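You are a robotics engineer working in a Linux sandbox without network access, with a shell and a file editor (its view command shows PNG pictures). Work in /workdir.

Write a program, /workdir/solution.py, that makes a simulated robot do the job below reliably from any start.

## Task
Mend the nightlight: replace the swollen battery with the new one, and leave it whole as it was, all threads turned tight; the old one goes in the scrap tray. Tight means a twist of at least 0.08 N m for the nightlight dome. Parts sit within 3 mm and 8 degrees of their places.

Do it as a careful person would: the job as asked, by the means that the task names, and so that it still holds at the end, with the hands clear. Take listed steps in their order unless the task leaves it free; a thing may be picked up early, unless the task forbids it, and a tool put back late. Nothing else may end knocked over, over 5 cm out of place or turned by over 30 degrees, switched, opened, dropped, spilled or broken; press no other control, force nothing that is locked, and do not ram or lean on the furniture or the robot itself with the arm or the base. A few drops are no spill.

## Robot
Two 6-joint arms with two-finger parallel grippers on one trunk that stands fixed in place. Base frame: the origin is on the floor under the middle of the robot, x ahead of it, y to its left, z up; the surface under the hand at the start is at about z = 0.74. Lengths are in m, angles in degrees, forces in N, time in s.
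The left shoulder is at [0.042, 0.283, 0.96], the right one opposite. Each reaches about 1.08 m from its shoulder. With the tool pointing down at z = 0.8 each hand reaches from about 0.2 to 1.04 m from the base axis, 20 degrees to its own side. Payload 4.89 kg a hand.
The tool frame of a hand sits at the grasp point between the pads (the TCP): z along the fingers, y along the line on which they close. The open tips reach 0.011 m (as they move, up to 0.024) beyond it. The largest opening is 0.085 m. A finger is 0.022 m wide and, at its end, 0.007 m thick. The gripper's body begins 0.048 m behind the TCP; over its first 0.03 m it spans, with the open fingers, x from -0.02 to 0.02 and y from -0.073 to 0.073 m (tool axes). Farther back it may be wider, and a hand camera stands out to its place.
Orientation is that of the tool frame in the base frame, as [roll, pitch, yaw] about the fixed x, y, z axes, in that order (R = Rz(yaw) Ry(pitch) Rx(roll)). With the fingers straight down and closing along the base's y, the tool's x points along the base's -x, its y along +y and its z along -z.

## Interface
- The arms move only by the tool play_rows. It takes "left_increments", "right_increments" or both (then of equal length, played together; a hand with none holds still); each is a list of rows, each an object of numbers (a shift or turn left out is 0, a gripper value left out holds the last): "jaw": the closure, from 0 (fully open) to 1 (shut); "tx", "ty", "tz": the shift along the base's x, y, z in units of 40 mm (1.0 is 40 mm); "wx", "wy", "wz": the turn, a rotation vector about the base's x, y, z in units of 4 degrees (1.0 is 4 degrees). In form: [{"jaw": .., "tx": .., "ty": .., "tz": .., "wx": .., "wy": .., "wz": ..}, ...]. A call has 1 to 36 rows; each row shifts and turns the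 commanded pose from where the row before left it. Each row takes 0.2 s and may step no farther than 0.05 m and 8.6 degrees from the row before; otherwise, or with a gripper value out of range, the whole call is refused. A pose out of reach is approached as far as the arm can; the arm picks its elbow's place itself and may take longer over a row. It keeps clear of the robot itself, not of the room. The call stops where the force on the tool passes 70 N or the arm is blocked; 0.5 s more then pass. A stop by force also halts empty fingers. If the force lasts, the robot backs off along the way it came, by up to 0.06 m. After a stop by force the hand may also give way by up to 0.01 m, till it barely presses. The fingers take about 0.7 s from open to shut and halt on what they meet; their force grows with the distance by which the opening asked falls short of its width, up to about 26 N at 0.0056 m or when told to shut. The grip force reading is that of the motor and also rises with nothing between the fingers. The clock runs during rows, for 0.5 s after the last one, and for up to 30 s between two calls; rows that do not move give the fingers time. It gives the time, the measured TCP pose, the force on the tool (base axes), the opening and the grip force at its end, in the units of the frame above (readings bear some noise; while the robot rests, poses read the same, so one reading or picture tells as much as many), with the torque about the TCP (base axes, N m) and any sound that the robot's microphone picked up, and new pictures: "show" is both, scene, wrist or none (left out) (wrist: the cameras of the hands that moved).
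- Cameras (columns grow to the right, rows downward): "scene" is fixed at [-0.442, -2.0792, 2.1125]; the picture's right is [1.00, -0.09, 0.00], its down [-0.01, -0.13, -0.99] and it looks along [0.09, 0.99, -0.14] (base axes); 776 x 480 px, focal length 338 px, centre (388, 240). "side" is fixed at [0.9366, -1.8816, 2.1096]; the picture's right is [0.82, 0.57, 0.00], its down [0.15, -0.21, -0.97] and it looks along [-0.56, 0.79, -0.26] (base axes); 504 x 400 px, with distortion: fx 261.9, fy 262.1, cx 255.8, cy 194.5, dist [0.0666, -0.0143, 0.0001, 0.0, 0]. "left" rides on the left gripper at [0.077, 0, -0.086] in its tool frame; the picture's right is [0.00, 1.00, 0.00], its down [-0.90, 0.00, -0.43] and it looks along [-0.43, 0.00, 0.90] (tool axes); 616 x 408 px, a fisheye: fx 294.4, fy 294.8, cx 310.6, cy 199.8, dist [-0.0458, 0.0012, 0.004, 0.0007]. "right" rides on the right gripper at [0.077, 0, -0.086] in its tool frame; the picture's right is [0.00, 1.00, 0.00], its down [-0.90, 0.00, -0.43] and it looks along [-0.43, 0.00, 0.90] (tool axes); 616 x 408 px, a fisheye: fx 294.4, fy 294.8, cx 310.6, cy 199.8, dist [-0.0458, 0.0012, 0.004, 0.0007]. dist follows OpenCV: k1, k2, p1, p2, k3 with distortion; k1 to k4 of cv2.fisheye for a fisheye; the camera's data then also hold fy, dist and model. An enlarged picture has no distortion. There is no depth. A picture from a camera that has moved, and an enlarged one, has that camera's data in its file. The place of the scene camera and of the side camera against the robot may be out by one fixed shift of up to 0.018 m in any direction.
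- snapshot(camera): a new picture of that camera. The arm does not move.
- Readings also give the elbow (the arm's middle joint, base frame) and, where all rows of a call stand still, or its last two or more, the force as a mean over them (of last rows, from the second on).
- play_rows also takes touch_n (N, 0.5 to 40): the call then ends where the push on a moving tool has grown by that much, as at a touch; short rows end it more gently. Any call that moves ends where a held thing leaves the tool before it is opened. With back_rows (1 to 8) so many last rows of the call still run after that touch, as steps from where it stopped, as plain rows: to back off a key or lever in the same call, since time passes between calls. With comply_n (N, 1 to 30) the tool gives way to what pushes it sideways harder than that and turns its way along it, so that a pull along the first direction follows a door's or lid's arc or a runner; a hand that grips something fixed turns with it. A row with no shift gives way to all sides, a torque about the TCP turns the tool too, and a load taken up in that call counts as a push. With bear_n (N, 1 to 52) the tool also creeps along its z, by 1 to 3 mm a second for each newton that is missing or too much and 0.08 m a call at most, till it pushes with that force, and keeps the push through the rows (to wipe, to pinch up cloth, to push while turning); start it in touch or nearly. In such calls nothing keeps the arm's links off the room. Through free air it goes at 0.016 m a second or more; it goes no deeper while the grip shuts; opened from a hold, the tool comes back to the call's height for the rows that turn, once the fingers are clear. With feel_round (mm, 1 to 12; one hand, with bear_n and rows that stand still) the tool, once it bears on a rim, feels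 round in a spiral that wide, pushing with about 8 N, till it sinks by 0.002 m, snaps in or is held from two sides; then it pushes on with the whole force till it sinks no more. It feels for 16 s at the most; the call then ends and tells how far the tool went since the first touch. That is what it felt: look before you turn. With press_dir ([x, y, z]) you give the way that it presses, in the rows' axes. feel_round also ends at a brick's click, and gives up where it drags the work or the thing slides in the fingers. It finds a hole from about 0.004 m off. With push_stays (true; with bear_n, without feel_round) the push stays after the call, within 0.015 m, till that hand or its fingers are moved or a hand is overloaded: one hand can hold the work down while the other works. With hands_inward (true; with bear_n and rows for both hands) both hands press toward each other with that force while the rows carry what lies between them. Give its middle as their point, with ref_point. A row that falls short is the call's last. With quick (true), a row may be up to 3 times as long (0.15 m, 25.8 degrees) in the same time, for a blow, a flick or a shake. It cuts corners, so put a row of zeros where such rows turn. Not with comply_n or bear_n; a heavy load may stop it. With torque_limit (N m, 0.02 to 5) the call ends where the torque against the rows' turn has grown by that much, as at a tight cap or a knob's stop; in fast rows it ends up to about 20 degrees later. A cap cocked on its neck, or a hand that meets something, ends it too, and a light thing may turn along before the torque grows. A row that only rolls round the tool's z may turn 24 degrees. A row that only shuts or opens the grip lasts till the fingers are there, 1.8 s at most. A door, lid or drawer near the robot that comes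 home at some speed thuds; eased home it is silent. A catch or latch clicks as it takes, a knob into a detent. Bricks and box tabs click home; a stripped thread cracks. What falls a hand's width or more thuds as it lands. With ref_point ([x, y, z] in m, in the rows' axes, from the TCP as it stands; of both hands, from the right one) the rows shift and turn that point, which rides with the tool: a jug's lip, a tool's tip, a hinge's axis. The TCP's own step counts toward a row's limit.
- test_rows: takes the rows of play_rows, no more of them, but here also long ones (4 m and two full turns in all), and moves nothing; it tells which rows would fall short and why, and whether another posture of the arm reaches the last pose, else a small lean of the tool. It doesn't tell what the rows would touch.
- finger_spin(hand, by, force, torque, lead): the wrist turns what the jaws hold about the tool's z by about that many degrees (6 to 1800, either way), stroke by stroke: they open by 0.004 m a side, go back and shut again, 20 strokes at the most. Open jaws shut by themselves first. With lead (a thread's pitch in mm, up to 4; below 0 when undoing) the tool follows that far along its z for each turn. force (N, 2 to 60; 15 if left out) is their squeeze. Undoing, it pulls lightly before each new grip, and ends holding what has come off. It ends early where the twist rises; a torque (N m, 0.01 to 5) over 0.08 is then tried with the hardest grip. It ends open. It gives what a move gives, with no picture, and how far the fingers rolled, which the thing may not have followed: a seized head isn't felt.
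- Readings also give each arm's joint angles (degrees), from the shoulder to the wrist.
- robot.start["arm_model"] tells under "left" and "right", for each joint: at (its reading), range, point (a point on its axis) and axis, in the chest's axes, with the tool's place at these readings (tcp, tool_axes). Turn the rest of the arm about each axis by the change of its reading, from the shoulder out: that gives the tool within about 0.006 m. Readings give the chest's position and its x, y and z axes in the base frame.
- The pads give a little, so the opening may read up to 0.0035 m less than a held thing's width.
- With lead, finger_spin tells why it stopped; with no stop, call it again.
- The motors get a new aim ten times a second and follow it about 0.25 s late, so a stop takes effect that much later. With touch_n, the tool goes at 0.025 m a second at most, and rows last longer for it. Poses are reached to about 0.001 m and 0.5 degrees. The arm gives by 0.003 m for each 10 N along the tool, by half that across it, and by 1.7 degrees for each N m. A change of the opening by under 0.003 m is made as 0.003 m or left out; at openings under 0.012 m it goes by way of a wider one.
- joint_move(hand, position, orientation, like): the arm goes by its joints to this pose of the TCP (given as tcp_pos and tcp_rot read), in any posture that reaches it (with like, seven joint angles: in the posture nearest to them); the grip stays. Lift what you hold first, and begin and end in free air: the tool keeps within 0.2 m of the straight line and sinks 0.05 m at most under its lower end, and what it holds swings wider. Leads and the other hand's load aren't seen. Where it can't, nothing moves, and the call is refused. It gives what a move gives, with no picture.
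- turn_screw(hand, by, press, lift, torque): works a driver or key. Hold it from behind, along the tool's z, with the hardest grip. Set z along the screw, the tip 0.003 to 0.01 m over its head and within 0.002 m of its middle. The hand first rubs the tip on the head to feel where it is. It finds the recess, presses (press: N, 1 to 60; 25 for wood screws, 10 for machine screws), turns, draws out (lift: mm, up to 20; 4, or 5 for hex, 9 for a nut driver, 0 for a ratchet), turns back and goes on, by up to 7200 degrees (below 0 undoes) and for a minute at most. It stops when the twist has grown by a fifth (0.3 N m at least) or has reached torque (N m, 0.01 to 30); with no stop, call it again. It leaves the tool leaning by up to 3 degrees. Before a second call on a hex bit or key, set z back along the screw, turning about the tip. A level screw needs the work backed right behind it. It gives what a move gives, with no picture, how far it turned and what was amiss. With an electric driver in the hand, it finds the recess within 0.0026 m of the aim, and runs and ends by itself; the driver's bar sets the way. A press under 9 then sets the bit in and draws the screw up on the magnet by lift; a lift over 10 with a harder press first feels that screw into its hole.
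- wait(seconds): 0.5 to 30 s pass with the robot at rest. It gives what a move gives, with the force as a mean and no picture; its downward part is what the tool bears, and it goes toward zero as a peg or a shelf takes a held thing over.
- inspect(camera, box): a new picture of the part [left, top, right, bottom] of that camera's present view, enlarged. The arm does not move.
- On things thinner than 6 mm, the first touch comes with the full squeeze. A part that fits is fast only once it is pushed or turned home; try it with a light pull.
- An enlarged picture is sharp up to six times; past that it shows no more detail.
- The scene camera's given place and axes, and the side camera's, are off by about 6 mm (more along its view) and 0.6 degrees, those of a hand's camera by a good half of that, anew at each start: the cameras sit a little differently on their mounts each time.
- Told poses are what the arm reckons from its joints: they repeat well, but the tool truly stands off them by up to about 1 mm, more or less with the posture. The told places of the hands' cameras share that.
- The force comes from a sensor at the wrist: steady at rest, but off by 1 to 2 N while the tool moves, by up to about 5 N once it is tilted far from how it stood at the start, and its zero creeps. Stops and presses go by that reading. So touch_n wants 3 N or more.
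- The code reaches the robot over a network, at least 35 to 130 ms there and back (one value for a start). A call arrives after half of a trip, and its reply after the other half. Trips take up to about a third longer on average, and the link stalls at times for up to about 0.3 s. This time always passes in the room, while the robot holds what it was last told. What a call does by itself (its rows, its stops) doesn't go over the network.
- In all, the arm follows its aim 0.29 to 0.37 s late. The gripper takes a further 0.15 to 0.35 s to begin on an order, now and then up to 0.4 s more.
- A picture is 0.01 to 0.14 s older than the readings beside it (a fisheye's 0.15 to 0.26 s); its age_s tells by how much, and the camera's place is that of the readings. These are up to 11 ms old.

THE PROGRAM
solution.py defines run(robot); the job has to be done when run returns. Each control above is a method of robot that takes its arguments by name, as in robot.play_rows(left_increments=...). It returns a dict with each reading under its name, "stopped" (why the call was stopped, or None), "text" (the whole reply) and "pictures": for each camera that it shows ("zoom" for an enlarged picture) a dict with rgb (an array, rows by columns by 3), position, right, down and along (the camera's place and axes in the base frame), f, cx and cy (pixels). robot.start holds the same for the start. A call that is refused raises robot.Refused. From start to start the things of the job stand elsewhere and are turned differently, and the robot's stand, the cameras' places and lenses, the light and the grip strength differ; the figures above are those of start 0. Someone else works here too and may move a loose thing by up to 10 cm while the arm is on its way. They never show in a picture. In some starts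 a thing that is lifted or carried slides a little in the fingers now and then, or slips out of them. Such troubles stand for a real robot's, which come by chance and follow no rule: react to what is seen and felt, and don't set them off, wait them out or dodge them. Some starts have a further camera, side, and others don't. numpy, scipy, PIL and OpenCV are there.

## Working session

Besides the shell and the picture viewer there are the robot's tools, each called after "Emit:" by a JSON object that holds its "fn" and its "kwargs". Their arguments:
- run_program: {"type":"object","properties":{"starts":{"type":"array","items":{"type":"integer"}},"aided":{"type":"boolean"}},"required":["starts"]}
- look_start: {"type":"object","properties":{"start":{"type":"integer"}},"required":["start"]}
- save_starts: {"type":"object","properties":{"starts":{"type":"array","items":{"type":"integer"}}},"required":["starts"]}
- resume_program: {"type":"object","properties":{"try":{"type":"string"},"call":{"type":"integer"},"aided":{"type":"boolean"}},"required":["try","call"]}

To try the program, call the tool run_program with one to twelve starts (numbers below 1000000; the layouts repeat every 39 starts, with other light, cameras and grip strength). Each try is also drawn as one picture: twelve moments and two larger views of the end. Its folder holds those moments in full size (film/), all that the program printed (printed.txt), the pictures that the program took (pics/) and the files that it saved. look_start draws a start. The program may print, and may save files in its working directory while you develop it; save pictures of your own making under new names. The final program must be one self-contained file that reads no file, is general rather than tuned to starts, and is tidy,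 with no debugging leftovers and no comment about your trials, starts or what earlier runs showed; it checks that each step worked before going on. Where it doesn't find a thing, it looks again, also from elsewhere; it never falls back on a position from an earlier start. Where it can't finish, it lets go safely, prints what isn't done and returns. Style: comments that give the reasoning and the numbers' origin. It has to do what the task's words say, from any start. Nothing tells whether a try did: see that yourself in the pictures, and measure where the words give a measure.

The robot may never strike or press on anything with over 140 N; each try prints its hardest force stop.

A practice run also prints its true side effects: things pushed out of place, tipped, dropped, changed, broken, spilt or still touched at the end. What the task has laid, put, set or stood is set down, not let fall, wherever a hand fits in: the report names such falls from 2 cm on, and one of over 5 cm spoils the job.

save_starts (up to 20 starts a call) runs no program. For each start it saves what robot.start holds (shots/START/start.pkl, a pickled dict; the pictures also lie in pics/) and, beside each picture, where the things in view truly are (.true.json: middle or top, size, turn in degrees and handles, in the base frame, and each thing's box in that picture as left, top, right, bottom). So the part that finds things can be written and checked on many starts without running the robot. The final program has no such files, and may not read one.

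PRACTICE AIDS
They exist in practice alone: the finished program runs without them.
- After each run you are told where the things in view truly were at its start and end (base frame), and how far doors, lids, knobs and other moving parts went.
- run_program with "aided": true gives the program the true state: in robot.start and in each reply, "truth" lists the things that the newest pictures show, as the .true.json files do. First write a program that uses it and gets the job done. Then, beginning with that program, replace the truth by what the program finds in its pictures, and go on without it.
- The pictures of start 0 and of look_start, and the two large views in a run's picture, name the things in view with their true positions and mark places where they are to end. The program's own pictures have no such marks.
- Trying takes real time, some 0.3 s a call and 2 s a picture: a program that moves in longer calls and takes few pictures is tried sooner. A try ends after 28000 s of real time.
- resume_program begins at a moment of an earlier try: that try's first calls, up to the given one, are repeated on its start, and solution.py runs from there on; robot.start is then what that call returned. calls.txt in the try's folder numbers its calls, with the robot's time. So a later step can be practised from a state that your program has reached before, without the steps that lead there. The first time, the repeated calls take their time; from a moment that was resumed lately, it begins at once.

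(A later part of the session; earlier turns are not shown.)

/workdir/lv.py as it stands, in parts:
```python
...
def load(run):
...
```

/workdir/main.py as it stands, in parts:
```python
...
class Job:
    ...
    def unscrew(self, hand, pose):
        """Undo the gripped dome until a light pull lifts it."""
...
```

```bash
cd /workdir; cat > /tmp/tr.py <<'E'
import pickle,sys
L=pickle.load(open(sys.argv[1]+'/log.pkl','rb'))
for k,e in enumerate(L):
    t=e['truth'].get(sys.argv[2]); 
    print(k,e['call'],e['thing'],{a:b for a,b in (t or {}).items() if a not in ('box','name')})
E
python3 /tmp/tr.py runs/029_start4 'nightlight dome' | cut -c1-330; grep -l "turns too hard" runs/*/log.txt
```

```text
0 10 nightlight {'centre': [0.732, 0.009, 0.842], 'size': [0.108, 0.108, 0.119], 'yaw': -116.0, 'tilt': 0, 'foot_top_z': [0.782, 0.901]}
1 10 new battery {'centre': [0.732, 0.009, 0.842], 'size': [0.108, 0.108, 0.119], 'yaw': -116.0, 'tilt': 0, 'foot_top_z': [0.782, 0.901]}
2 10 scrap tray {'centre': [0.732, 0.009, 0.842], 'size': [0.108, 0.108, 0.119], 'yaw': -116.0, 'tilt': 0, 'foot_top_z': [0.782, 0.901]}
3 16 nightlight {'centre': [0.732, 0.009, 0.842], 'size': [0.108, 0.108, 0.119], 'yaw': -116.0, 'tilt': 0, 'foot_top_z': [0.782, 0.901]}
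4 26 dome {'centre': [0.71, 0.04, 0.842], 'size': [0.108, 0.108, 0.119], 'yaw': -100.0, 'tilt': 0, 'foot_top_z': [0.782, 0.901]}
5 29 dome {'centre': [0.71, 0.04, 0.842], 'size': [0.108, 0.108, 0.119], 'yaw': -100.0, 'tilt': 0, 'foot_top_z': [0.782, 0.901]}
6 42 dome {'centre': [0.71, 0.041, 0.846], 'size': [0.108, 0.108, 0.119], 'yaw': -133.0, 'tilt': 0, 'foot_top_z': [0.786, 0.905]}
7 42 dome {'centre': [0.71, 0.041, 0.846], 'size': [0.108, 0.108, 0.119], 'yaw': -133.0, 'tilt': 0, 'foot_top_z': [0.786, 0.905]}
8 42 dome {'centre': [0.71, 0.041, 0.846], 'size': [0.108, 0.108, 0.119], 'yaw': -133.0, 'tilt': 0, 'foot_top_z': [0.786, 0.905]}
9 42 dome {'centre': [0.71, 0.041, 0.846], 'size': [0.108, 0.108, 0.119], 'yaw': -133.0, 'tilt': 0, 'foot_top_z': [0.786, 0.905]}
10 46 dome {'centre': [0.71, 0.041, 0.846], 'size': [0.108, 0.108, 0.119], 'yaw': -133.0, 'tilt': 0, 'foot_top_z': [0.786, 0.905]}
11 49 dome {'centre': [0.71, 0.041, 0.846], 'size': [0.108, 0.108, 0.119], 'yaw': -133.0, 'tilt': 0, 'foot_top_z': [0.786, 0.905]}
runs/025_start60/log.txt
runs/029_start4/log.txt
```

```bash
cd /workdir; grep -B8 -A8 "turns too hard" runs/025_start60/log.txt | cut -c1-280; grep -l "unscrew.feel.*TOUCH" runs/*/log.txt; ls runs/029_start4/film; tail -22 runs/029_start4/calls.txt | cut -c1-250
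```

```text
36 t113 r park.take.grip.find_part.set_gap  [792.1, -19.2, 1005.4] g60.1 F[0.0, -0.0, -0.0]
37 t115 r park.take.grip.find_part.find.travel.go  [791.5, -18.3, 958.1] g60.1 F[-0.0, -0.0, 0.0]
   SEE #6 dome fit 0.77 at [793.2, -14.4, 785.3] yaw -10.0 lean 0.0 d [1.8, 3.7, 0.3]
39 t117 r park.take.grip.reach_round.go  [792.8, -15.0, 958.4] g60.1 F[-0.0, -0.0, 0.0]
40 t119 r park.take.grip.reach_round.feel {'touch_n': 4} [792.6, -14.3, 909.1] g60.1 F[-0.0, 0.0, 0.0]
   SEE #7 dome fit 0.60 at [792.7, -14.8, 785.7] yaw -10.0 lean 0.0 d [-0.5, -0.3, 0.4]
42 t122 r park.take.grip.shut_on.set_gap  [793.3, -14.5, 909.4] g31.2 F[0.0, -1.0, -0.0]
43 t123 r park.take.unscrew.feel {'touch_n': 8} [793.7, -14.8, 910.7] g31.2 F[-0.0, 0.0, -1.0] TOUCH
44 t174 r park.take.unscrew.spin {'by': -720, 'force': 25, 'lead': -4.0} [793.2, -12.3, 912.7] g46.8 F[0.0, -0.0, -0.0] fingers rolled: -192.0 strokes: 6 stopped: it turns too hard, or the strokes slip, at about 1.10 N m
45 t176 r park.take.unscrew.set_gap  [793.2, -12.3, 912.6] g59.6 F[0.0, -0.0, 0.0]
46 t177 r park.take.unscrew.feel {'touch_n': 4} [793.3, -12.3, 909.5] g59.6 F[-0.0, -0.0, 0.0]
47 t179 r park.take.unscrew.shut_on.set_gap  [793.3, -12.5, 909.7] g32.1 F[-0.0, -0.0, 0.0]
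48 t180 r park.take.unscrew.feel {'touch_n': 8} [793.2, -12.7, 909.8] g32.1 F[-0.0, -1.0, -3.0] TOUCH
49 t204 r park.take.unscrew.spin {'by': -720, 'force': 25, 'lead': -4.0} [794.0, -13.5, 910.2] g47.6 F[1.0, 0.0, 0.0] fingers rolled: -43.0 strokes: 3 stopped: it turns too hard, or the strokes slip, at about 1.14 N m
50 t205 r park.take.unscrew.set_gap  [794.1, -13.4, 910.1] g59.6 F[0.0, -0.0, -0.0]
51 t206 r park.take.unscrew.feel {'touch_n': 4} [794.1, -13.4, 910.2] g59.6 F[0.0, -0.0, 0.0]
52 t209 r park.take.unscrew.shut_on.set_gap  [794.4, -13.5, 909.2] g32.1 F[0.0, -2.0, 1.0]
53 t211 r park.take.unscrew.feel {'touch_n': 8} [794.0, -13.0, 934.3] g32.1 F[-0.0, 0.0, -2.0]
54 t214 r park.take.unscrew.go  [793.9, -13.0, 934.8] g32.1 F[0.0, 0.0, -1.0]
55 t216 r park.set_down.carry.go  [793.9, -13.1, 1004.2] g32.1 F[-0.0, 0.0, -1.0]
56 t218 r park.set_down.carry.go  [794.7, -149.6, 1004.6] g32.1 F[0.0, 0.0, -1.0]
57 t219 r park.set_down.carry.go  [794.8, -149.3, 906.1] g32.1 F[0.0, -0.0, -1.0]
runs/018_start0/log.txt
runs/024_start56/log.txt
runs/025_start60/log.txt
runs/029_start1/log.txt
runs/029_start2/log.txt
runs/029_start4/log.txt
00_0s.png
01_10s.png
02_22s.png
03_36s.png
04_42s.png
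05_54s.png
06_104s.png
07_120s.png
08_136s.png
09_194s.png
10_264s.png
11_332s.png
52 194.4 s finger_spin
53 195.6 s play_rows
54 196.5 s play_rows
55 198.5 s play_rows
56 199.9 s play_rows
57 264.3 s finger_spin
58 265.5 s play_rows
59 266.6 s play_rows
60 268.2 s play_rows
61 269.5 s play_rows
62 317.9 s finger_spin
63 319.2 s play_rows
64 320.1 s play_rows
65 322.1 s play_rows
66 323.4 s play_rows
67 324.7 s play_rows
68 325.8 s play_rows
69 327.2 s play_rows
70 328.4 s play_rows
71 329.9 s play_rows
72 331.2 s play_rows
73 332.0 s play_rows
```

View /workdir/runs/029_start4/film.png

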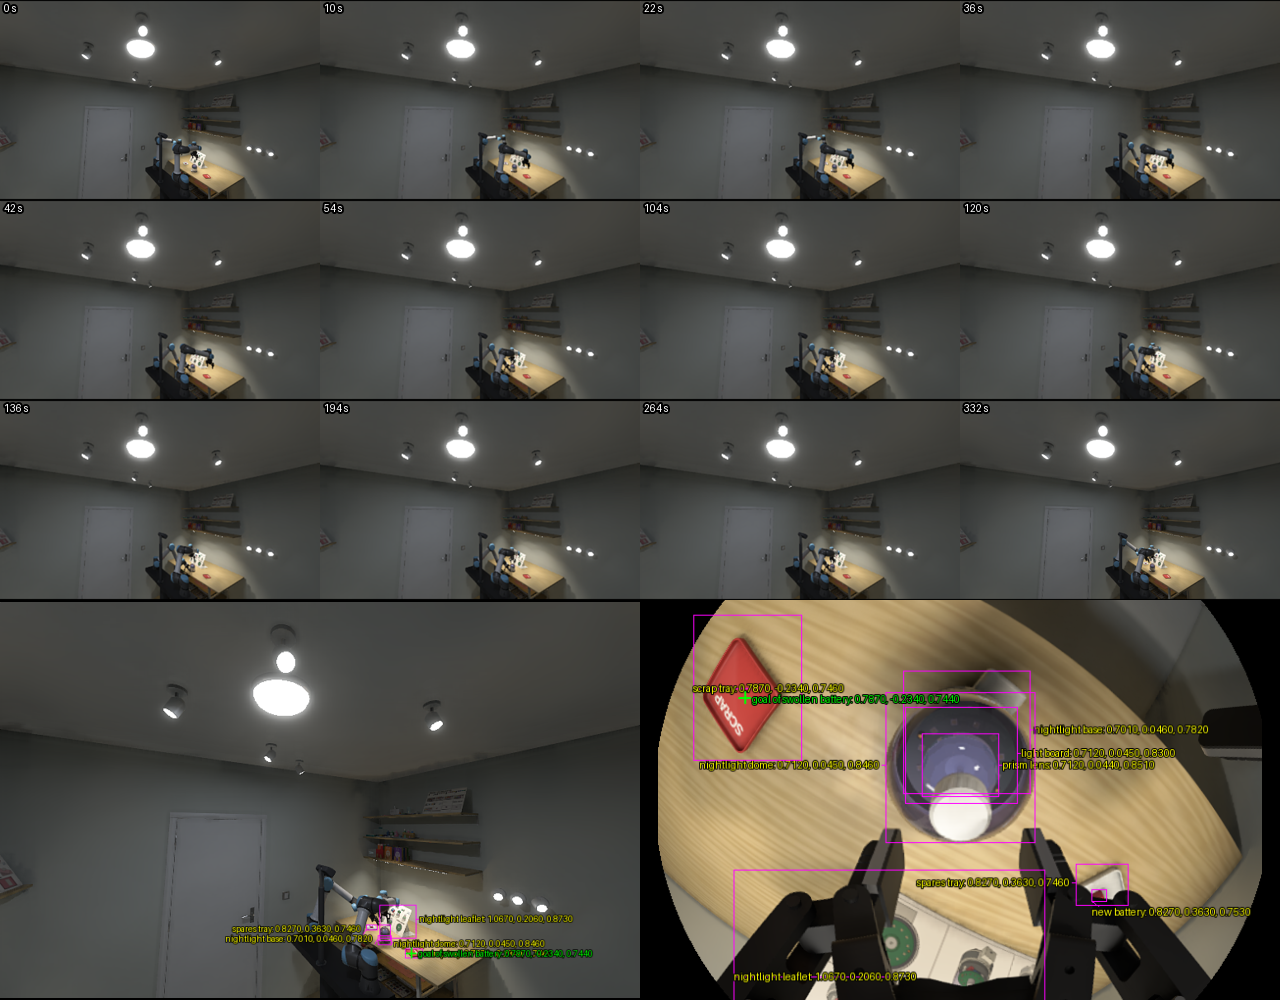

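```bash
cd /workdir; for r in 018_start0 024_start56 029_start1 029_start2; do echo == $r; grep -B5 -A5 "unscrew.feel.*TOUCH" runs/$r/log.txt | cut -c1-250; done; grep -c "unscrew.feel" runs/0*/log.txt | grep -v ":1$" | grep -v ":0$"
```

```text
== 018_start0
281 t494 r fit_dome.take.grip.go  [701.5, 42.6, 958.9] g59.8 F[-0.0, -0.0, 1.0]
282 t495 r fit_dome.take.grip.go  [701.1, 41.5, 959.8] g59.8 F[-1.0, -1.0, 1.0]
283 t498 r fit_dome.take.grip.feel {'touch_n': 4} [702.2, 42.6, 909.2] g59.8 F[-0.0, -0.0, 1.0]
   SEE #36 dome fit 0.60 at [703.7, 41.6, 782.4] yaw -11.0 lean 0.1 d [-1.9, 0.1, -3.5]
285 t500 r fit_dome.take.grip.shut_on.set_gap  [702.2, 42.3, 908.7] g31.7 F[-1.0, -3.0, 1.0]
286 t502 r fit_dome.take.unscrew.feel {'touch_n': 8} [702.2, 42.5, 909.2] g31.7 F[-0.0, -1.0, 0.0] TOUCH
287 t540 r fit_dome.take.unscrew.spin {'by': -720, 'force': 25, 'lead': -4.0} [704.6, 42.5, 920.2] g31.7 F[-0.0, -0.0, -0.0] fingers rolled: -550.0 strokes: 4 stopped: it has come off its thread and is still held
288 t542 r fit_dome.take.unscrew.feel {'touch_n': 8} [704.5, 42.6, 934.9] g31.7 F[-1.0, -1.0, -1.0]
289 t548 r fit_dome.take.unscrew.go  [704.2, 42.9, 934.8] g31.7 F[-1.0, -0.0, 0.0]
290 t550 r fit_dome.lower_into_lamp.carry.go  [704.5, 42.7, 1004.6] g31.7 F[-1.0, -0.0, -0.0]
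291 t551 r fit_dome.lower_into_lamp.carry.go  [703.5, 41.7, 1004.5] g31.7 F[-1.0, -0.0, -0.0]
== 024_start56
   SEE #6 dome fit 0.68 at [788.5, -4.2, 785.0] yaw 170.5 lean 0.0 d [0.8, 0.5, 0.0]
36 t119 r park.take.grip.reach_round.go  [788.5, -4.8, 958.6] g60.0 F[0.0, 0.0, -0.0]
37 t122 r park.take.grip.reach_round.feel {'touch_n': 4} [788.4, -4.1, 908.6] g60.0 F[-0.0, -0.0, 0.0]
   SEE #7 dome fit 0.56 at [788.2, -4.2, 785.4] yaw 170.5 lean 0.0 d [-0.3, -0.0, 0.3]
39 t124 r park.take.grip.shut_on.set_gap  [788.4, -4.4, 909.1] g32.0 F[-1.0, -2.0, 2.0]
40 t126 r park.take.unscrew.feel {'touch_n': 8} [788.7, -4.6, 909.4] g32.0 F[2.0, -1.0, -4.0] TOUCH
41 t176 r park.take.unscrew.spin {'by': -720, 'force': 25, 'lead': -4.0} [789.2, -3.5, 915.5] g31.5 F[0.0, -0.0, -1.0] fingers rolled: -238.0 strokes: 5 stopped: it has come off its thread and is still held
42 t178 r park.take.unscrew.feel {'touch_n': 8} [789.5, -3.3, 934.6] g31.5 F[-0.0, 0.0, -1.0]
43 t182 r park.take.unscrew.go  [789.7, -3.4, 934.2] g31.5 F[-0.0, -0.0, -1.0]
44 t184 r park.set_down.carry.go  [789.5, -3.5, 1004.5] g31.5 F[0.0, 0.0, -1.0]
45 t186 r park.set_down.carry.go  [778.7, -140.8, 1004.6] g31.5 F[-0.0, -1.0, -1.0]
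== 029_start1
   SEE #10 dome fit 0.82/0.79 at [711.6, 41.0, 785.6] yaw -10.0 lean 0.3 d [-1.7, -0.9, 3.6]
47 t120 r take_off.park.take.grip.reach_round.go  [711.8, 41.5, 958.7] g60.1 F[0.0, -1.0, 0.0]
48 t123 r take_off.park.take.grip.reach_round.feel {'touch_n': 4} [711.8, 41.0, 909.2] g60.1 F[0.0, -0.0, 0.0]
   SEE #11 dome fit 0.66/0.64 at [711.5, 40.7, 785.8] yaw -10.0 lean 0.0 d [-0.1, -0.2, 0.2]
50 t126 r take_off.park.take.grip.shut_on.set_gap  [711.7, 40.5, 909.7] g31.9 F[0.0, -2.0, 1.0]
51 t127 r take_off.park.take.unscrew.feel {'touch_n': 8} [711.6, 40.9, 910.9] g31.9 F[0.0, -1.0, -0.0] TOUCH
52 t184 r take_off.park.take.unscrew.spin {'by': -720, 'force': 25, 'lead': -4.0} [710.8, 42.2, 918.5] g31.3 F[0.0, -1.0, -1.0] fingers rolled: -384.0 strokes: 6 stopped: it has come off its thread and is still held
53 t186 r take_off.park.take.unscrew.feel {'touch_n': 8} [711.0, 42.6, 935.0] g31.3 F[0.0, -1.0, -0.0]
54 t188 r take_off.park.take.unscrew.go  [711.2, 42.7, 934.8] g31.3 F[0.0, -0.0, -0.0]
55 t189 r take_off.park.set_down.carry.carry.go  [710.2, 42.6, 1009.1] g31.3 F[0.0, 0.0, -1.0]
56 t191 r take_off.park.set_down.carry.carry.go  [694.6, -92.2, 1009.1] g31.3 F[0.0, -0.0, -0.0]
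== 029_start2
   SEE #11 dome fit 0.82/0.73 at [794.2, -12.8, 786.4] yaw -10.0 lean 0.2 d [-1.8, -0.3, 4.4]
47 t143 r take_off.park.take.grip.reach_round.go  [794.4, -12.8, 959.4] g59.9 F[0.0, 0.0, -0.0]
48 t146 r take_off.park.take.grip.reach_round.feel {'touch_n': 4} [794.2, -12.6, 909.5] g59.9 F[-0.0, 1.0, 1.0]
   SEE #12 dome fit 0.61/0.61 at [794.9, -13.0, 786.5] yaw -10.0 lean 0.0 d [0.7, -0.2, 0.1]
50 t147 r take_off.park.take.grip.shut_on.set_gap  [794.2, -12.6, 909.9] g31.7 F[-1.0, -0.0, 1.0]
51 t149 r take_off.park.take.unscrew.feel {'touch_n': 8} [794.3, -12.8, 909.9] g31.7 F[-1.0, 0.0, 0.0] TOUCH
52 t190 r take_off.park.take.unscrew.spin {'by': -720, 'force': 25, 'lead': -4.0} [795.8, -11.2, 917.5] g31.7 F[0.0, 0.0, -1.0] fingers rolled: -258.0 strokes: 5 stopped: it has come off its thread and is still held
53 t192 r take_off.park.take.unscrew.feel {'touch_n': 8} [795.6, -11.4, 934.5] g31.7 F[0.0, -0.0, -1.0]
54 t195 r take_off.park.take.unscrew.go  [795.6, -11.4, 934.6] g31.7 F[0.0, 0.0, -0.0]
55 t197 r take_off.park.set_down.carry.carry.go  [795.4, -11.3, 1008.2] g31.7 F[0.0, 1.0, -1.0]
56 t199 r take_off.park.set_down.carry.carry.go  [794.4, -156.4, 1009.0] g31.7 F[0.0, 1.0, -1.0]
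runs/018_start0/log.txt:3
runs/023_start44/log.txt:2
runs/024_start56/log.txt:3
runs/025_start60/log.txt:6
runs/029_start1/log.txt:3
runs/029_start2/log.txt:3
runs/029_start4/log.txt:8
```

```bash
cd /workdir; cat > solution.py <<'E'
import numpy as np
def show(tag,o,robot):
    t=[x for x in robot.snapshot(camera='right').get('truth',[]) if x['name'] in('nightlight dome','nightlight base')]
    print(tag,np.round(np.array(o['right_tcp_pos'])*1000,1).tolist(),'F',o['right_wrist_force'],'T',o['right_torque'],'g',o['right_finger_gap'],'LT',o['left_torque'][2],[(x['centre'],x['yaw'],x['tilt']) for x in t],o['stopped'],o.get('heard'))
def run(robot):
    show('0',robot.start,robot)
    for k in range(8):
        o=robot.play_rows(right_increments=[{'wz':1.25}]*4)
        show('back %d'%(20*k+20),o,robot)
    o=robot.play_rows(right_increments=[{'tz':0.075}]*6,touch_n=8)
    show('pull',o,robot)
E
sed -n 48,51p runs/029_start4/calls.txt
```

```text
48 142.8 s play_rows
49 142.8 s inspect
50 144.4 s play_rows
51 145.7 s play_rows
```

Emit:
{"fn": "resume_program", "kwargs": {"try": "029_start4", "call": 50, "aided": true}}

```text
start 4: the program ran to its end; ended at 158 s after 19 calls; force stops 0; side effects: lamp base is still touched; lamp dome is still touched; picture: runs/030_start4/film.png
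truly, at the start (base frame, m): nightlight base middle [0.722, 0.014, 0.782], turned -116.0 degrees; prism lens middle [0.732, 0.009, 0.851], turned -116.0 degrees; new battery middle [0.827, 0.363, 0.753], turned -119.0 degrees; light board middle [0.732, 0.009, 0.83], turned -116.0 degrees; nightlight dome middle [0.732, 0.009, 0.842], turned -116.0 degrees; lamp scrap top [0.787, -0.234, 0.744], turned -114.0 degrees; scrap tray middle [0.787, -0.234, 0.746], turned -114.0 degrees
truly, at the end (base frame, m): nightlight base middle [0.699, 0.042, 0.783], turned -100.0 degrees; prism lens middle [0.709, 0.041, 0.852], turned -100.0 degrees; new battery middle [0.827, 0.363, 0.753], turned -119.0 degrees; light board middle [0.71, 0.041, 0.831], turned -100.0 degrees; nightlight dome middle [0.71, 0.041, 0.846], turned -130.0 degrees; lamp scrap top [0.787, -0.234, 0.744], turned -114.0 degrees; scrap tray middle [0.787, -0.234, 0.746], turned -114.0 degrees; spares tray middle [0.827, 0.363, 0.746], turned -119.0 degrees; nightlight leaflet middle [1.067, 0.206, 0.873], turned -100.0 degrees; mailer front wall middle [0.915, 0.04, 0.421], turned to 0.0 degrees (shut 90.0, open 0.0)
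truly, parts that move: mailer front wall turns from 90 (shut) to 0 (open) degrees: 0 at the start, 0 to 0 on the way, 0 at the end; mailer right front ear turns from 90 (shut) to 0 (open) degrees: -0 at the start, -0 to -0 on the way, -0 at the end
0 [709.7, 40.1, 909.7] F [1.4, 1.7, -0.3] T [0.02, 0.13, -0.03] g 0.0312 LT 0.2 [([0.699, 0.043, 0.783], -100.0, 0), ([0.71, 0.041, 0.846], -133.0, 0)] None None
back 20 [710.5, 40.6, 909.7] F [1.6, 0.2, 0.2] T [0.11, -0.05, -0.46] g 0.032 LT 0.49 [([0.699, 0.043, 0.783], -100.0, 0), ([0.709, 0.041, 0.846], -130.0, 0)] None None
back 40 [710.3, 40.4, 909.7] F [-0.7, 1.6, 0.3] T [0.11, -0.02, -0.48] g 0.032 LT 0.42 [([0.699, 0.043, 0.783], -100.0, 0), ([0.71, 0.041, 0.846], -130.0, 0)] None None
back 60 [710.0, 40.3, 909.9] F [0.0, 1.2, 0.0] T [0.02, -0.06, -0.55] g 0.032 LT 0.47 [([0.699, 0.043, 0.783], -100.0, 0), ([0.71, 0.041, 0.846], -130.0, 0)] None None
back 80 [710.3, 40.4, 909.9] F [-2.0, 1.5, 0.4] T [0.06, -0.06, -0.57] g 0.032 LT 0.57 [([0.699, 0.043, 0.783], -99.0, 0), ([0.71, 0.042, 0.846], -130.0, 0)] None None
back 100 [710.3, 39.4, 909.4] F [0.8, -0.1, -0.3] T [0.03, -0.07, -0.75] g 0.0316 LT 0.7 [([0.699, 0.044, 0.783], -99.0, 0), ([0.71, 0.042, 0.846], -129.0, 0)] None None
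back 120 [710.8, 39.6, 909.5] F [2.5, -0.6, -0.7] T [0.0, -0.08, -0.66] g 0.0316 LT 0.74 [([0.699, 0.044, 0.783], -99.0, 0), ([0.71, 0.042, 0.846], -129.0, 0)] None None
back 140 [710.7, 39.9, 909.5] F [1.8, 1.0, 0.1] T [0.03, 0.02, -0.53] g 0.0312 LT 0.58 [([0.699, 0.044, 0.783], -99.0, 0), ([0.71, 0.042, 0.846], -130.0, 0)] None None
back 160 [711.0, 40.4, 909.5] F [2.7, 2.0, -0.3] T [0.17, -0.16, -0.46] g 0.0316 LT 0.47 [([0.699, 0.043, 0.783], -99.0, 0), ([0.71, 0.041, 0.846], -130.0, 0)] None None
pull [710.5, 39.9, 909.9] F [-0.2, -0.3, -2.1] T [0.02, -0.22, -0.04] g 0.0316 LT 0.11 [([0.699, 0.042, 0.783], -100.0, 0), ([0.709, 0.041, 0.846], -130.0, 0)] stopped in row 4 (right hand): the force on the tool changed by as much as was asked; the commanded pose now lies on the row's line, as far along as the tool got None
```

```bash
cd /workdir; cat > solution.py <<'E'
import numpy as np
def show(tag,o,robot):
    t=[x for x in robot.snapshot(camera='right').get('truth',[]) if x['name'] in('nightlight dome','nightlight base')]
    print(tag,np.round(np.array(o['right_tcp_pos'])*1000,1).tolist(),'F',o['right_wrist_force'],'T',o['right_torque'][2],'g',o['right_finger_gap'],'LF',o['left_wrist_force'][2],[(x['centre'][2],x['yaw'],x['tilt']) for x in t],(o['stopped'] or '')[:40],o.get('heard'))
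def run(robot):
    show('0',robot.start,robot)
    for k in range(8):
        o=robot.play_rows(right_increments=[{'tz':0.02},{},{},{}])
        show('up %.1f'%(0.8*k+0.8),o,robot)
E
```

```text
(no output)
```

Emit:
{"fn": "resume_program", "kwargs": {"try": "029_start4", "call": 50, "aided": true}}

```text
start 4: the program ran to its end; ended at 157 s after 17 calls; force stops 0; side effects: lamp base is still touched; lamp dome is still touched; picture: runs/031_start4/film.png
truly, at the start (base frame, m): nightlight base middle [0.722, 0.014, 0.782], turned -116.0 degrees; prism lens middle [0.732, 0.009, 0.851], turned -116.0 degrees; new battery middle [0.827, 0.363, 0.753], turned -119.0 degrees; light board middle [0.732, 0.009, 0.83], turned -116.0 degrees; nightlight dome middle [0.732, 0.009, 0.842], turned -116.0 degrees; lamp scrap top [0.787, -0.234, 0.744], turned -114.0 degrees; scrap tray middle [0.787, -0.234, 0.746], turned -114.0 degrees
truly, at the end (base frame, m): nightlight base middle [0.699, 0.043, 0.783], turned -100.0 degrees; prism lens middle [0.71, 0.04, 0.851], turned -100.0 degrees; new battery middle [0.827, 0.363, 0.753], turned -119.0 degrees; light board middle [0.71, 0.041, 0.83], turned -100.0 degrees; nightlight dome middle [0.71, 0.041, 0.851], turned -133.0 degrees; lamp scrap top [0.787, -0.234, 0.744], turned -114.0 degrees; scrap tray middle [0.787, -0.234, 0.746], turned -114.0 degrees; spares tray middle [0.827, 0.363, 0.746], turned -119.0 degrees; nightlight leaflet middle [1.067, 0.206, 0.873], turned -100.0 degrees; mailer front wall middle [0.915, 0.04, 0.421], turned to 0.0 degrees (shut 90.0, open 0.0)
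truly, parts that move: mailer front wall turns from 90 (shut) to 0 (open) degrees: 0 at the start, 0 to 0 on the way, 0 at the end
0 [709.7, 40.1, 909.7] F [1.4, 1.7, -0.3] T -0.03 g 0.0312 LF -0.7 [(0.783, -100.0, 0), (0.846, -133.0, 0)]  None
up 0.8 [709.8, 40.2, 909.7] F [0.2, -0.1, 0.8] T -0.01 g 0.0312 LF -0.9 [(0.783, -100.0, 0), (0.846, -133.0, 0)]  None
up 1.6 [709.9, 40.2, 909.7] F [1.6, 0.5, -1.9] T -0.03 g 0.0312 LF -0.8 [(0.782, -100.0, 0), (0.846, -133.0, 0)]  None
up 2.4 [710.0, 39.9, 911.8] F [-0.2, -0.3, -1.1] T -0.03 g 0.0312 LF -1.2 [(0.782, -100.0, 0), (0.848, -133.0, 0)]  None
up 3.2 [710.1, 40.0, 912.3] F [-0.2, -0.4, -0.8] T -0.04 g 0.0312 LF -0.1 [(0.783, -100.0, 0), (0.848, -133.0, 0)]  None
up 4.0 [710.0, 40.2, 913.1] F [-0.4, -0.5, -1.3] T -0.03 g 0.0312 LF -0.4 [(0.783, -100.0, 0), (0.849, -133.0, 0)]  None
up 4.8 [710.0, 40.1, 913.7] F [0.0, -0.7, -0.9] T -0.05 g 0.0312 LF -1.7 [(0.783, -100.0, 0), (0.85, -133.0, 0)]  None
up 5.6 [710.1, 39.9, 914.6] F [0.0, -0.3, -1.0] T -0.04 g 0.0312 LF -1.7 [(0.783, -100.0, 0), (0.85, -133.0, 0)]  None
up 6.4 [710.1, 40.3, 915.2] F [-0.1, -0.3, -0.9] T -0.03 g 0.0312 LF -1.5 [(0.783, -100.0, 0), (0.851, -133.0, 0)]  None
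```

```bash
cd /workdir; for r in 2 3; do echo == $r; cat runs/029_start$r/printed.txt | cut -c1-150; awk '/INJECT drop swollen/{f=1} f' runs/029_start$r/log.txt | grep SEE | cut -c1-160; python3 /tmp/tr.py runs/029_start$r 'swollen battery' | tail -1 | cut -c1-220;  python3 /tmp/tr.py runs/029_start$r 'light board' | tail -1 | cut -c1-220; done; cat lv.py
```

```text
== 2
dome d27: way 0 r3; true tilt 0 r2 z0.846
lens d28: way 0 r197; true tilt 0 r197 z0.756
light board d26: way 0 r98; true tilt 0 r98 z0.754
swollen battery d45: way 2 r183; true tilt 90 r191 z0.76
Stopped: the swollen battery is not to be found. Not done: lay the swollen battery in the scrap tray; put in the new battery; put back the light board
calls 176 t 410.9
   SEE #29 swollen battery fit 0.44/0.42 LOW at [786.2, -244.7, 740.0] yaw 15.2 lean 0.0 d 
   SEE #30 swollen battery* fit 0.34/0.30 LOW at [765.2, -214.1, 740.0] yaw 64.1 lean 0.0 d 
   SEE #31 swollen battery** fit 0.54/0.49 at [764.3, -195.1, 740.0] yaw 76.4 lean 0.0 d 
   SEE #32 swollen battery fit 0.36/0.34 LOW at [790.7, -22.8, 793.0] yaw -9.1 lean 0.0 d [-4.3, -7.8, 0.0]
   SEE #33 swollen battery** fit 0.23/0.20 LOW at [763.8, -220.1, 740.1] yaw 169.6 lean 0.0 d [-0.5, -25.0, 0.1]
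   SEE #34 swollen battery** fit 0.70/0.65 at [802.3, -207.0, 740.0] yaw -114.1 lean 0.0 d 
   SEE #35 swollen battery** fit 0.31/0.31 LOW at [811.7, -37.6, 793.0] yaw 162.0 lean 0.0 d [16.7, -22.6, -0.0]
   SEE #36 swollen battery** fit 0.26/0.21 LOW at [764.1, -197.1, 739.7] yaw 89.4 lean 0.0 d [-38.2, 9.8, -0.3]
   SEE #37 swollen battery** fit 0.72/0.64 at [803.6, -207.2, 740.0] yaw -113.0 lean 0.0 d 
   SEE #38 swollen battery** fit 0.45/0.43 LOW at [764.8, -2.8, 793.0] yaw 172.4 lean 0.0 d [-30.2, 12.2, -0.0]
   SEE #39 swollen battery** fit 0.24/0.14 LOW at [765.7, -211.1, 740.0] yaw 128.7 lean 0.0 d [-37.9, -3.9, 0.0]
   SEE #40 swollen battery** fit 0.63/0.62 at [801.1, -207.0, 740.0] yaw -113.1 lean 0.0 d 
   SEE #41 swollen battery** fit 0.34/0.28 LOW at [756.7, -0.8, 793.0] yaw 111.3 lean 0.0 d [-38.3, 14.2, -0.0]
   SEE #42 swollen battery** fit 0.25/0.22 LOW at [764.4, -197.6, 739.7] yaw 90.1 lean 0.0 d [-36.7, 9.5, -0.3]
42 169 swollen battery {'centre': [0.802, -0.206, 0.76], 'size': [0.05, 0.034, 0.018], 'yaw': 157.0, 'tilt': 90, 'foot_top_z': [0.743, 0.777]}
42 169 swollen battery {'centre': [0.783, -0.227, 0.754], 'size': [0.088, 0.088, 0.028], 'yaw': -100.0, 'tilt': 0, 'foot_top_z': [0.74, 0.768]}
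== 3
dome d16: way 1 r59; true tilt 25 r32 z0.857
lens d29: way 1 r114; true tilt 180 r117 z0.756
light board d25: way 0 r29; true tilt 16 r26 z0.837
swollen battery d43: way 1 r211; true tilt 29 r209 z0.758
Stopped: the swollen battery is not to be found. Not done: lay the swollen battery in the scrap tray; put in the new battery; put back the light board
calls 224 t 466.4
   SEE #33 swollen battery fit 0.39/0.39 LOW at [607.5, 151.7, 740.0] yaw -175.2 lean 0.0 d 
   SEE #34 swollen battery* fit 0.41/0.39 LOW at [654.1, -143.8, 740.0] yaw -4.4 lean 0.0 d 
   SEE #35 swollen battery** fit 0.34/0.28 LOW at [677.7, -133.3, 740.0] yaw 70.7 lean 0.0 d 
   SEE #36 swollen battery fit 0.37/0.37 LOW at [702.7, 30.4, 793.0] yaw -10.4 lean 0.0 d [-7.3, -9.6, -0.0]
   SEE #37 swollen battery fit 0.33/0.31 LOW at [561.9, 67.3, 740.0] yaw -176.9 lean 0.0 d 
   SEE #38 swollen battery* fit 0.37/0.22 LOW at [690.2, -128.6, 748.5] yaw -8.4 lean 6.7 d 
   SEE #39 swollen battery** fit 0.38/0.36 LOW at [681.0, -127.8, 740.0] yaw -4.6 lean 0.0 d 
   SEE #40 swollen battery fit 0.27/0.26 LOW at [696.4, 25.5, 793.0] yaw 167.0 lean 0.0 d [-13.6, -14.5, 0.0]
   SEE #41 swollen battery fit 0.42/0.42 LOW at [660.2, 64.3, 740.0] yaw 84.1 lean 0.0 d 
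   SEE #42 swollen battery* fit 0.54/0.47 at [685.9, -169.4, 740.0] yaw -178.9 lean 0.0 d 
   SEE #43 swollen battery** fit 0.38/0.28 LOW at [522.3, 95.6, 740.0] yaw 52.0 lean 0.0 d 
   SEE #44 swollen battery fit 0.37/0.37 LOW at [685.7, 23.8, 793.0] yaw -102.4 lean 0.0 d [-24.3, -16.2, 0.0]
   SEE #45 swollen battery* fit 0.23/0.23 LOW at [674.9, -181.8, 740.1] yaw -79.4 lean 0.0 d [-11.1, -12.4, 0.1]
   SEE #46 swollen battery* fit 0.53/0.48 at [685.4, -165.8, 740.0] yaw 170.6 lean 0.0 d 
   SEE #47 swollen battery* fit 0.29/0.29 LOW at [725.0, 35.7, 793.0] yaw 20.5 lean 0.0 d [15.0, -4.3, -0.0]
   SEE #48 swollen battery* fit 0.61/0.16 at [682.1, -162.9, 754.9] yaw 172.6 lean 26.3 d [-3.3, 2.9, 14.9]
   SEE #49 swollen battery* fit 0.33/0.28 LOW at [668.8, -163.5, 755.0] yaw 178.9 lean 0.0 d [-13.3, -0.6, 0.0]
   SEE #50 swollen battery* fit 0.53/0.53 at [684.8, -165.6, 740.0] yaw 170.7 lean 0.0 d 
   SEE #51 swollen battery* fit 0.32/0.30 LOW at [724.1, 38.0, 793.0] yaw 24.6 lean 0.0 d [14.1, -2.0, 0.0]
   SEE #52 swollen battery* fit 0.38/0.17 LOW at [681.7, -171.4, 744.1] yaw 173.6 lean 26.2 d [-3.1, -5.8, 4.1]
   SEE #53 swollen battery* fit 0.34/0.33 LOW at [645.0, -183.4, 740.0] yaw 137.8 lean 0.0 d 
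   SEE #54 swollen battery* fit 0.29/0.29 LOW at [701.7, 79.6, 793.0] yaw 165.3 lean 0.0 d [-8.3, 39.6, -0.0]
   SEE #55 swollen battery* fit 0.50/0.46 at [689.1, -165.2, 740.0] yaw 161.4 lean 0.0 d 
   SEE #56 swollen battery* fit 0.31/0.29 LOW at [717.8, 37.8, 793.0] yaw 26.9 lean 0.0 d [7.8, -2.2, 0.0]
   SEE #57 swollen battery* fit 0.28/0.19 LOW at [674.5, -179.7, 740.6] yaw -84.6 lean 0.0 d [-14.6, -14.6, 0.6]
57 217 swollen battery {'centre': [0.686, -0.168, 0.758], 'size': [0.05, 0.034, 0.018], 'yaw': 82.0, 'tilt': 28, 'foot_top_z': [0.742, 0.774]}
57 217 swollen battery {'centre': [0.656, -0.165, 0.754], 'size': [0.088, 0.088, 0.028], 'yaw': -100.0, 'tilt': 0, 'foot_top_z': [0.74, 0.768]}
import pickle,cv2,numpy as np,sys,glob
import main as M, db
from o2 import draw
THINGS={t.name:t for t in (M.LAMP,M.BASE,M.TRAY,M.DOME,M.LENS,M.BOARD,M.OLD,M.NEW)}
def load(run):
    import json,os
    f=glob.glob(f'runs/{run}log.pkl' if run.endswith('/') else f'runs/{run}*/log.pkl')[0]; L=pickle.load(open(f,'rb'))
    J=[(j,json.load(open(j))) for j in sorted(glob.glob(os.path.dirname(f)+'/pics/*.json')) if 'true' not in j]
    for e in L:
        jp=cv2.imdecode(e['pic']['rgb'],1)
        c=[cv2.imread(j[:-4]+'png') for j,m in J if 'position' in m and np.allclose(m['position'],e['pic']['position'],atol=2e-4)]
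        c=sorted((x for x in c if x.shape==jp.shape),key=lambda x:cv2.absdiff(x,jp).mean())
        e['pic']['rgb']=(c[0] if c else jp)[...,::-1].copy(); e['png']=bool(c)
        e['view']=M.View(e['pic'],e['origin']-np.array(e['pic']['position'])); e['thing']=M.FALLEN[e['thing']][e['way']-1] if e.get('way') else THINGS[e['thing']]
        e['guess']=M.Pose(*e['guess']); e['pose']=M.Pose(*e['pose'])
    return L
if __name__=='__main__':
    L=load(sys.argv[1]); ks=[int(k) for k in sys.argv[2].split(',')]; w=int(sys.argv[3]) if len(sys.argv)>3 else 380
    db.show([draw(L[k]['view'],L[k]['thing'].shape,L[k]['pose']) for k in ks],1540//w,w,labels=[f"{k} {L[k]['thing'].name} {L[k]['fit']:.2f}" for k in ks])
```

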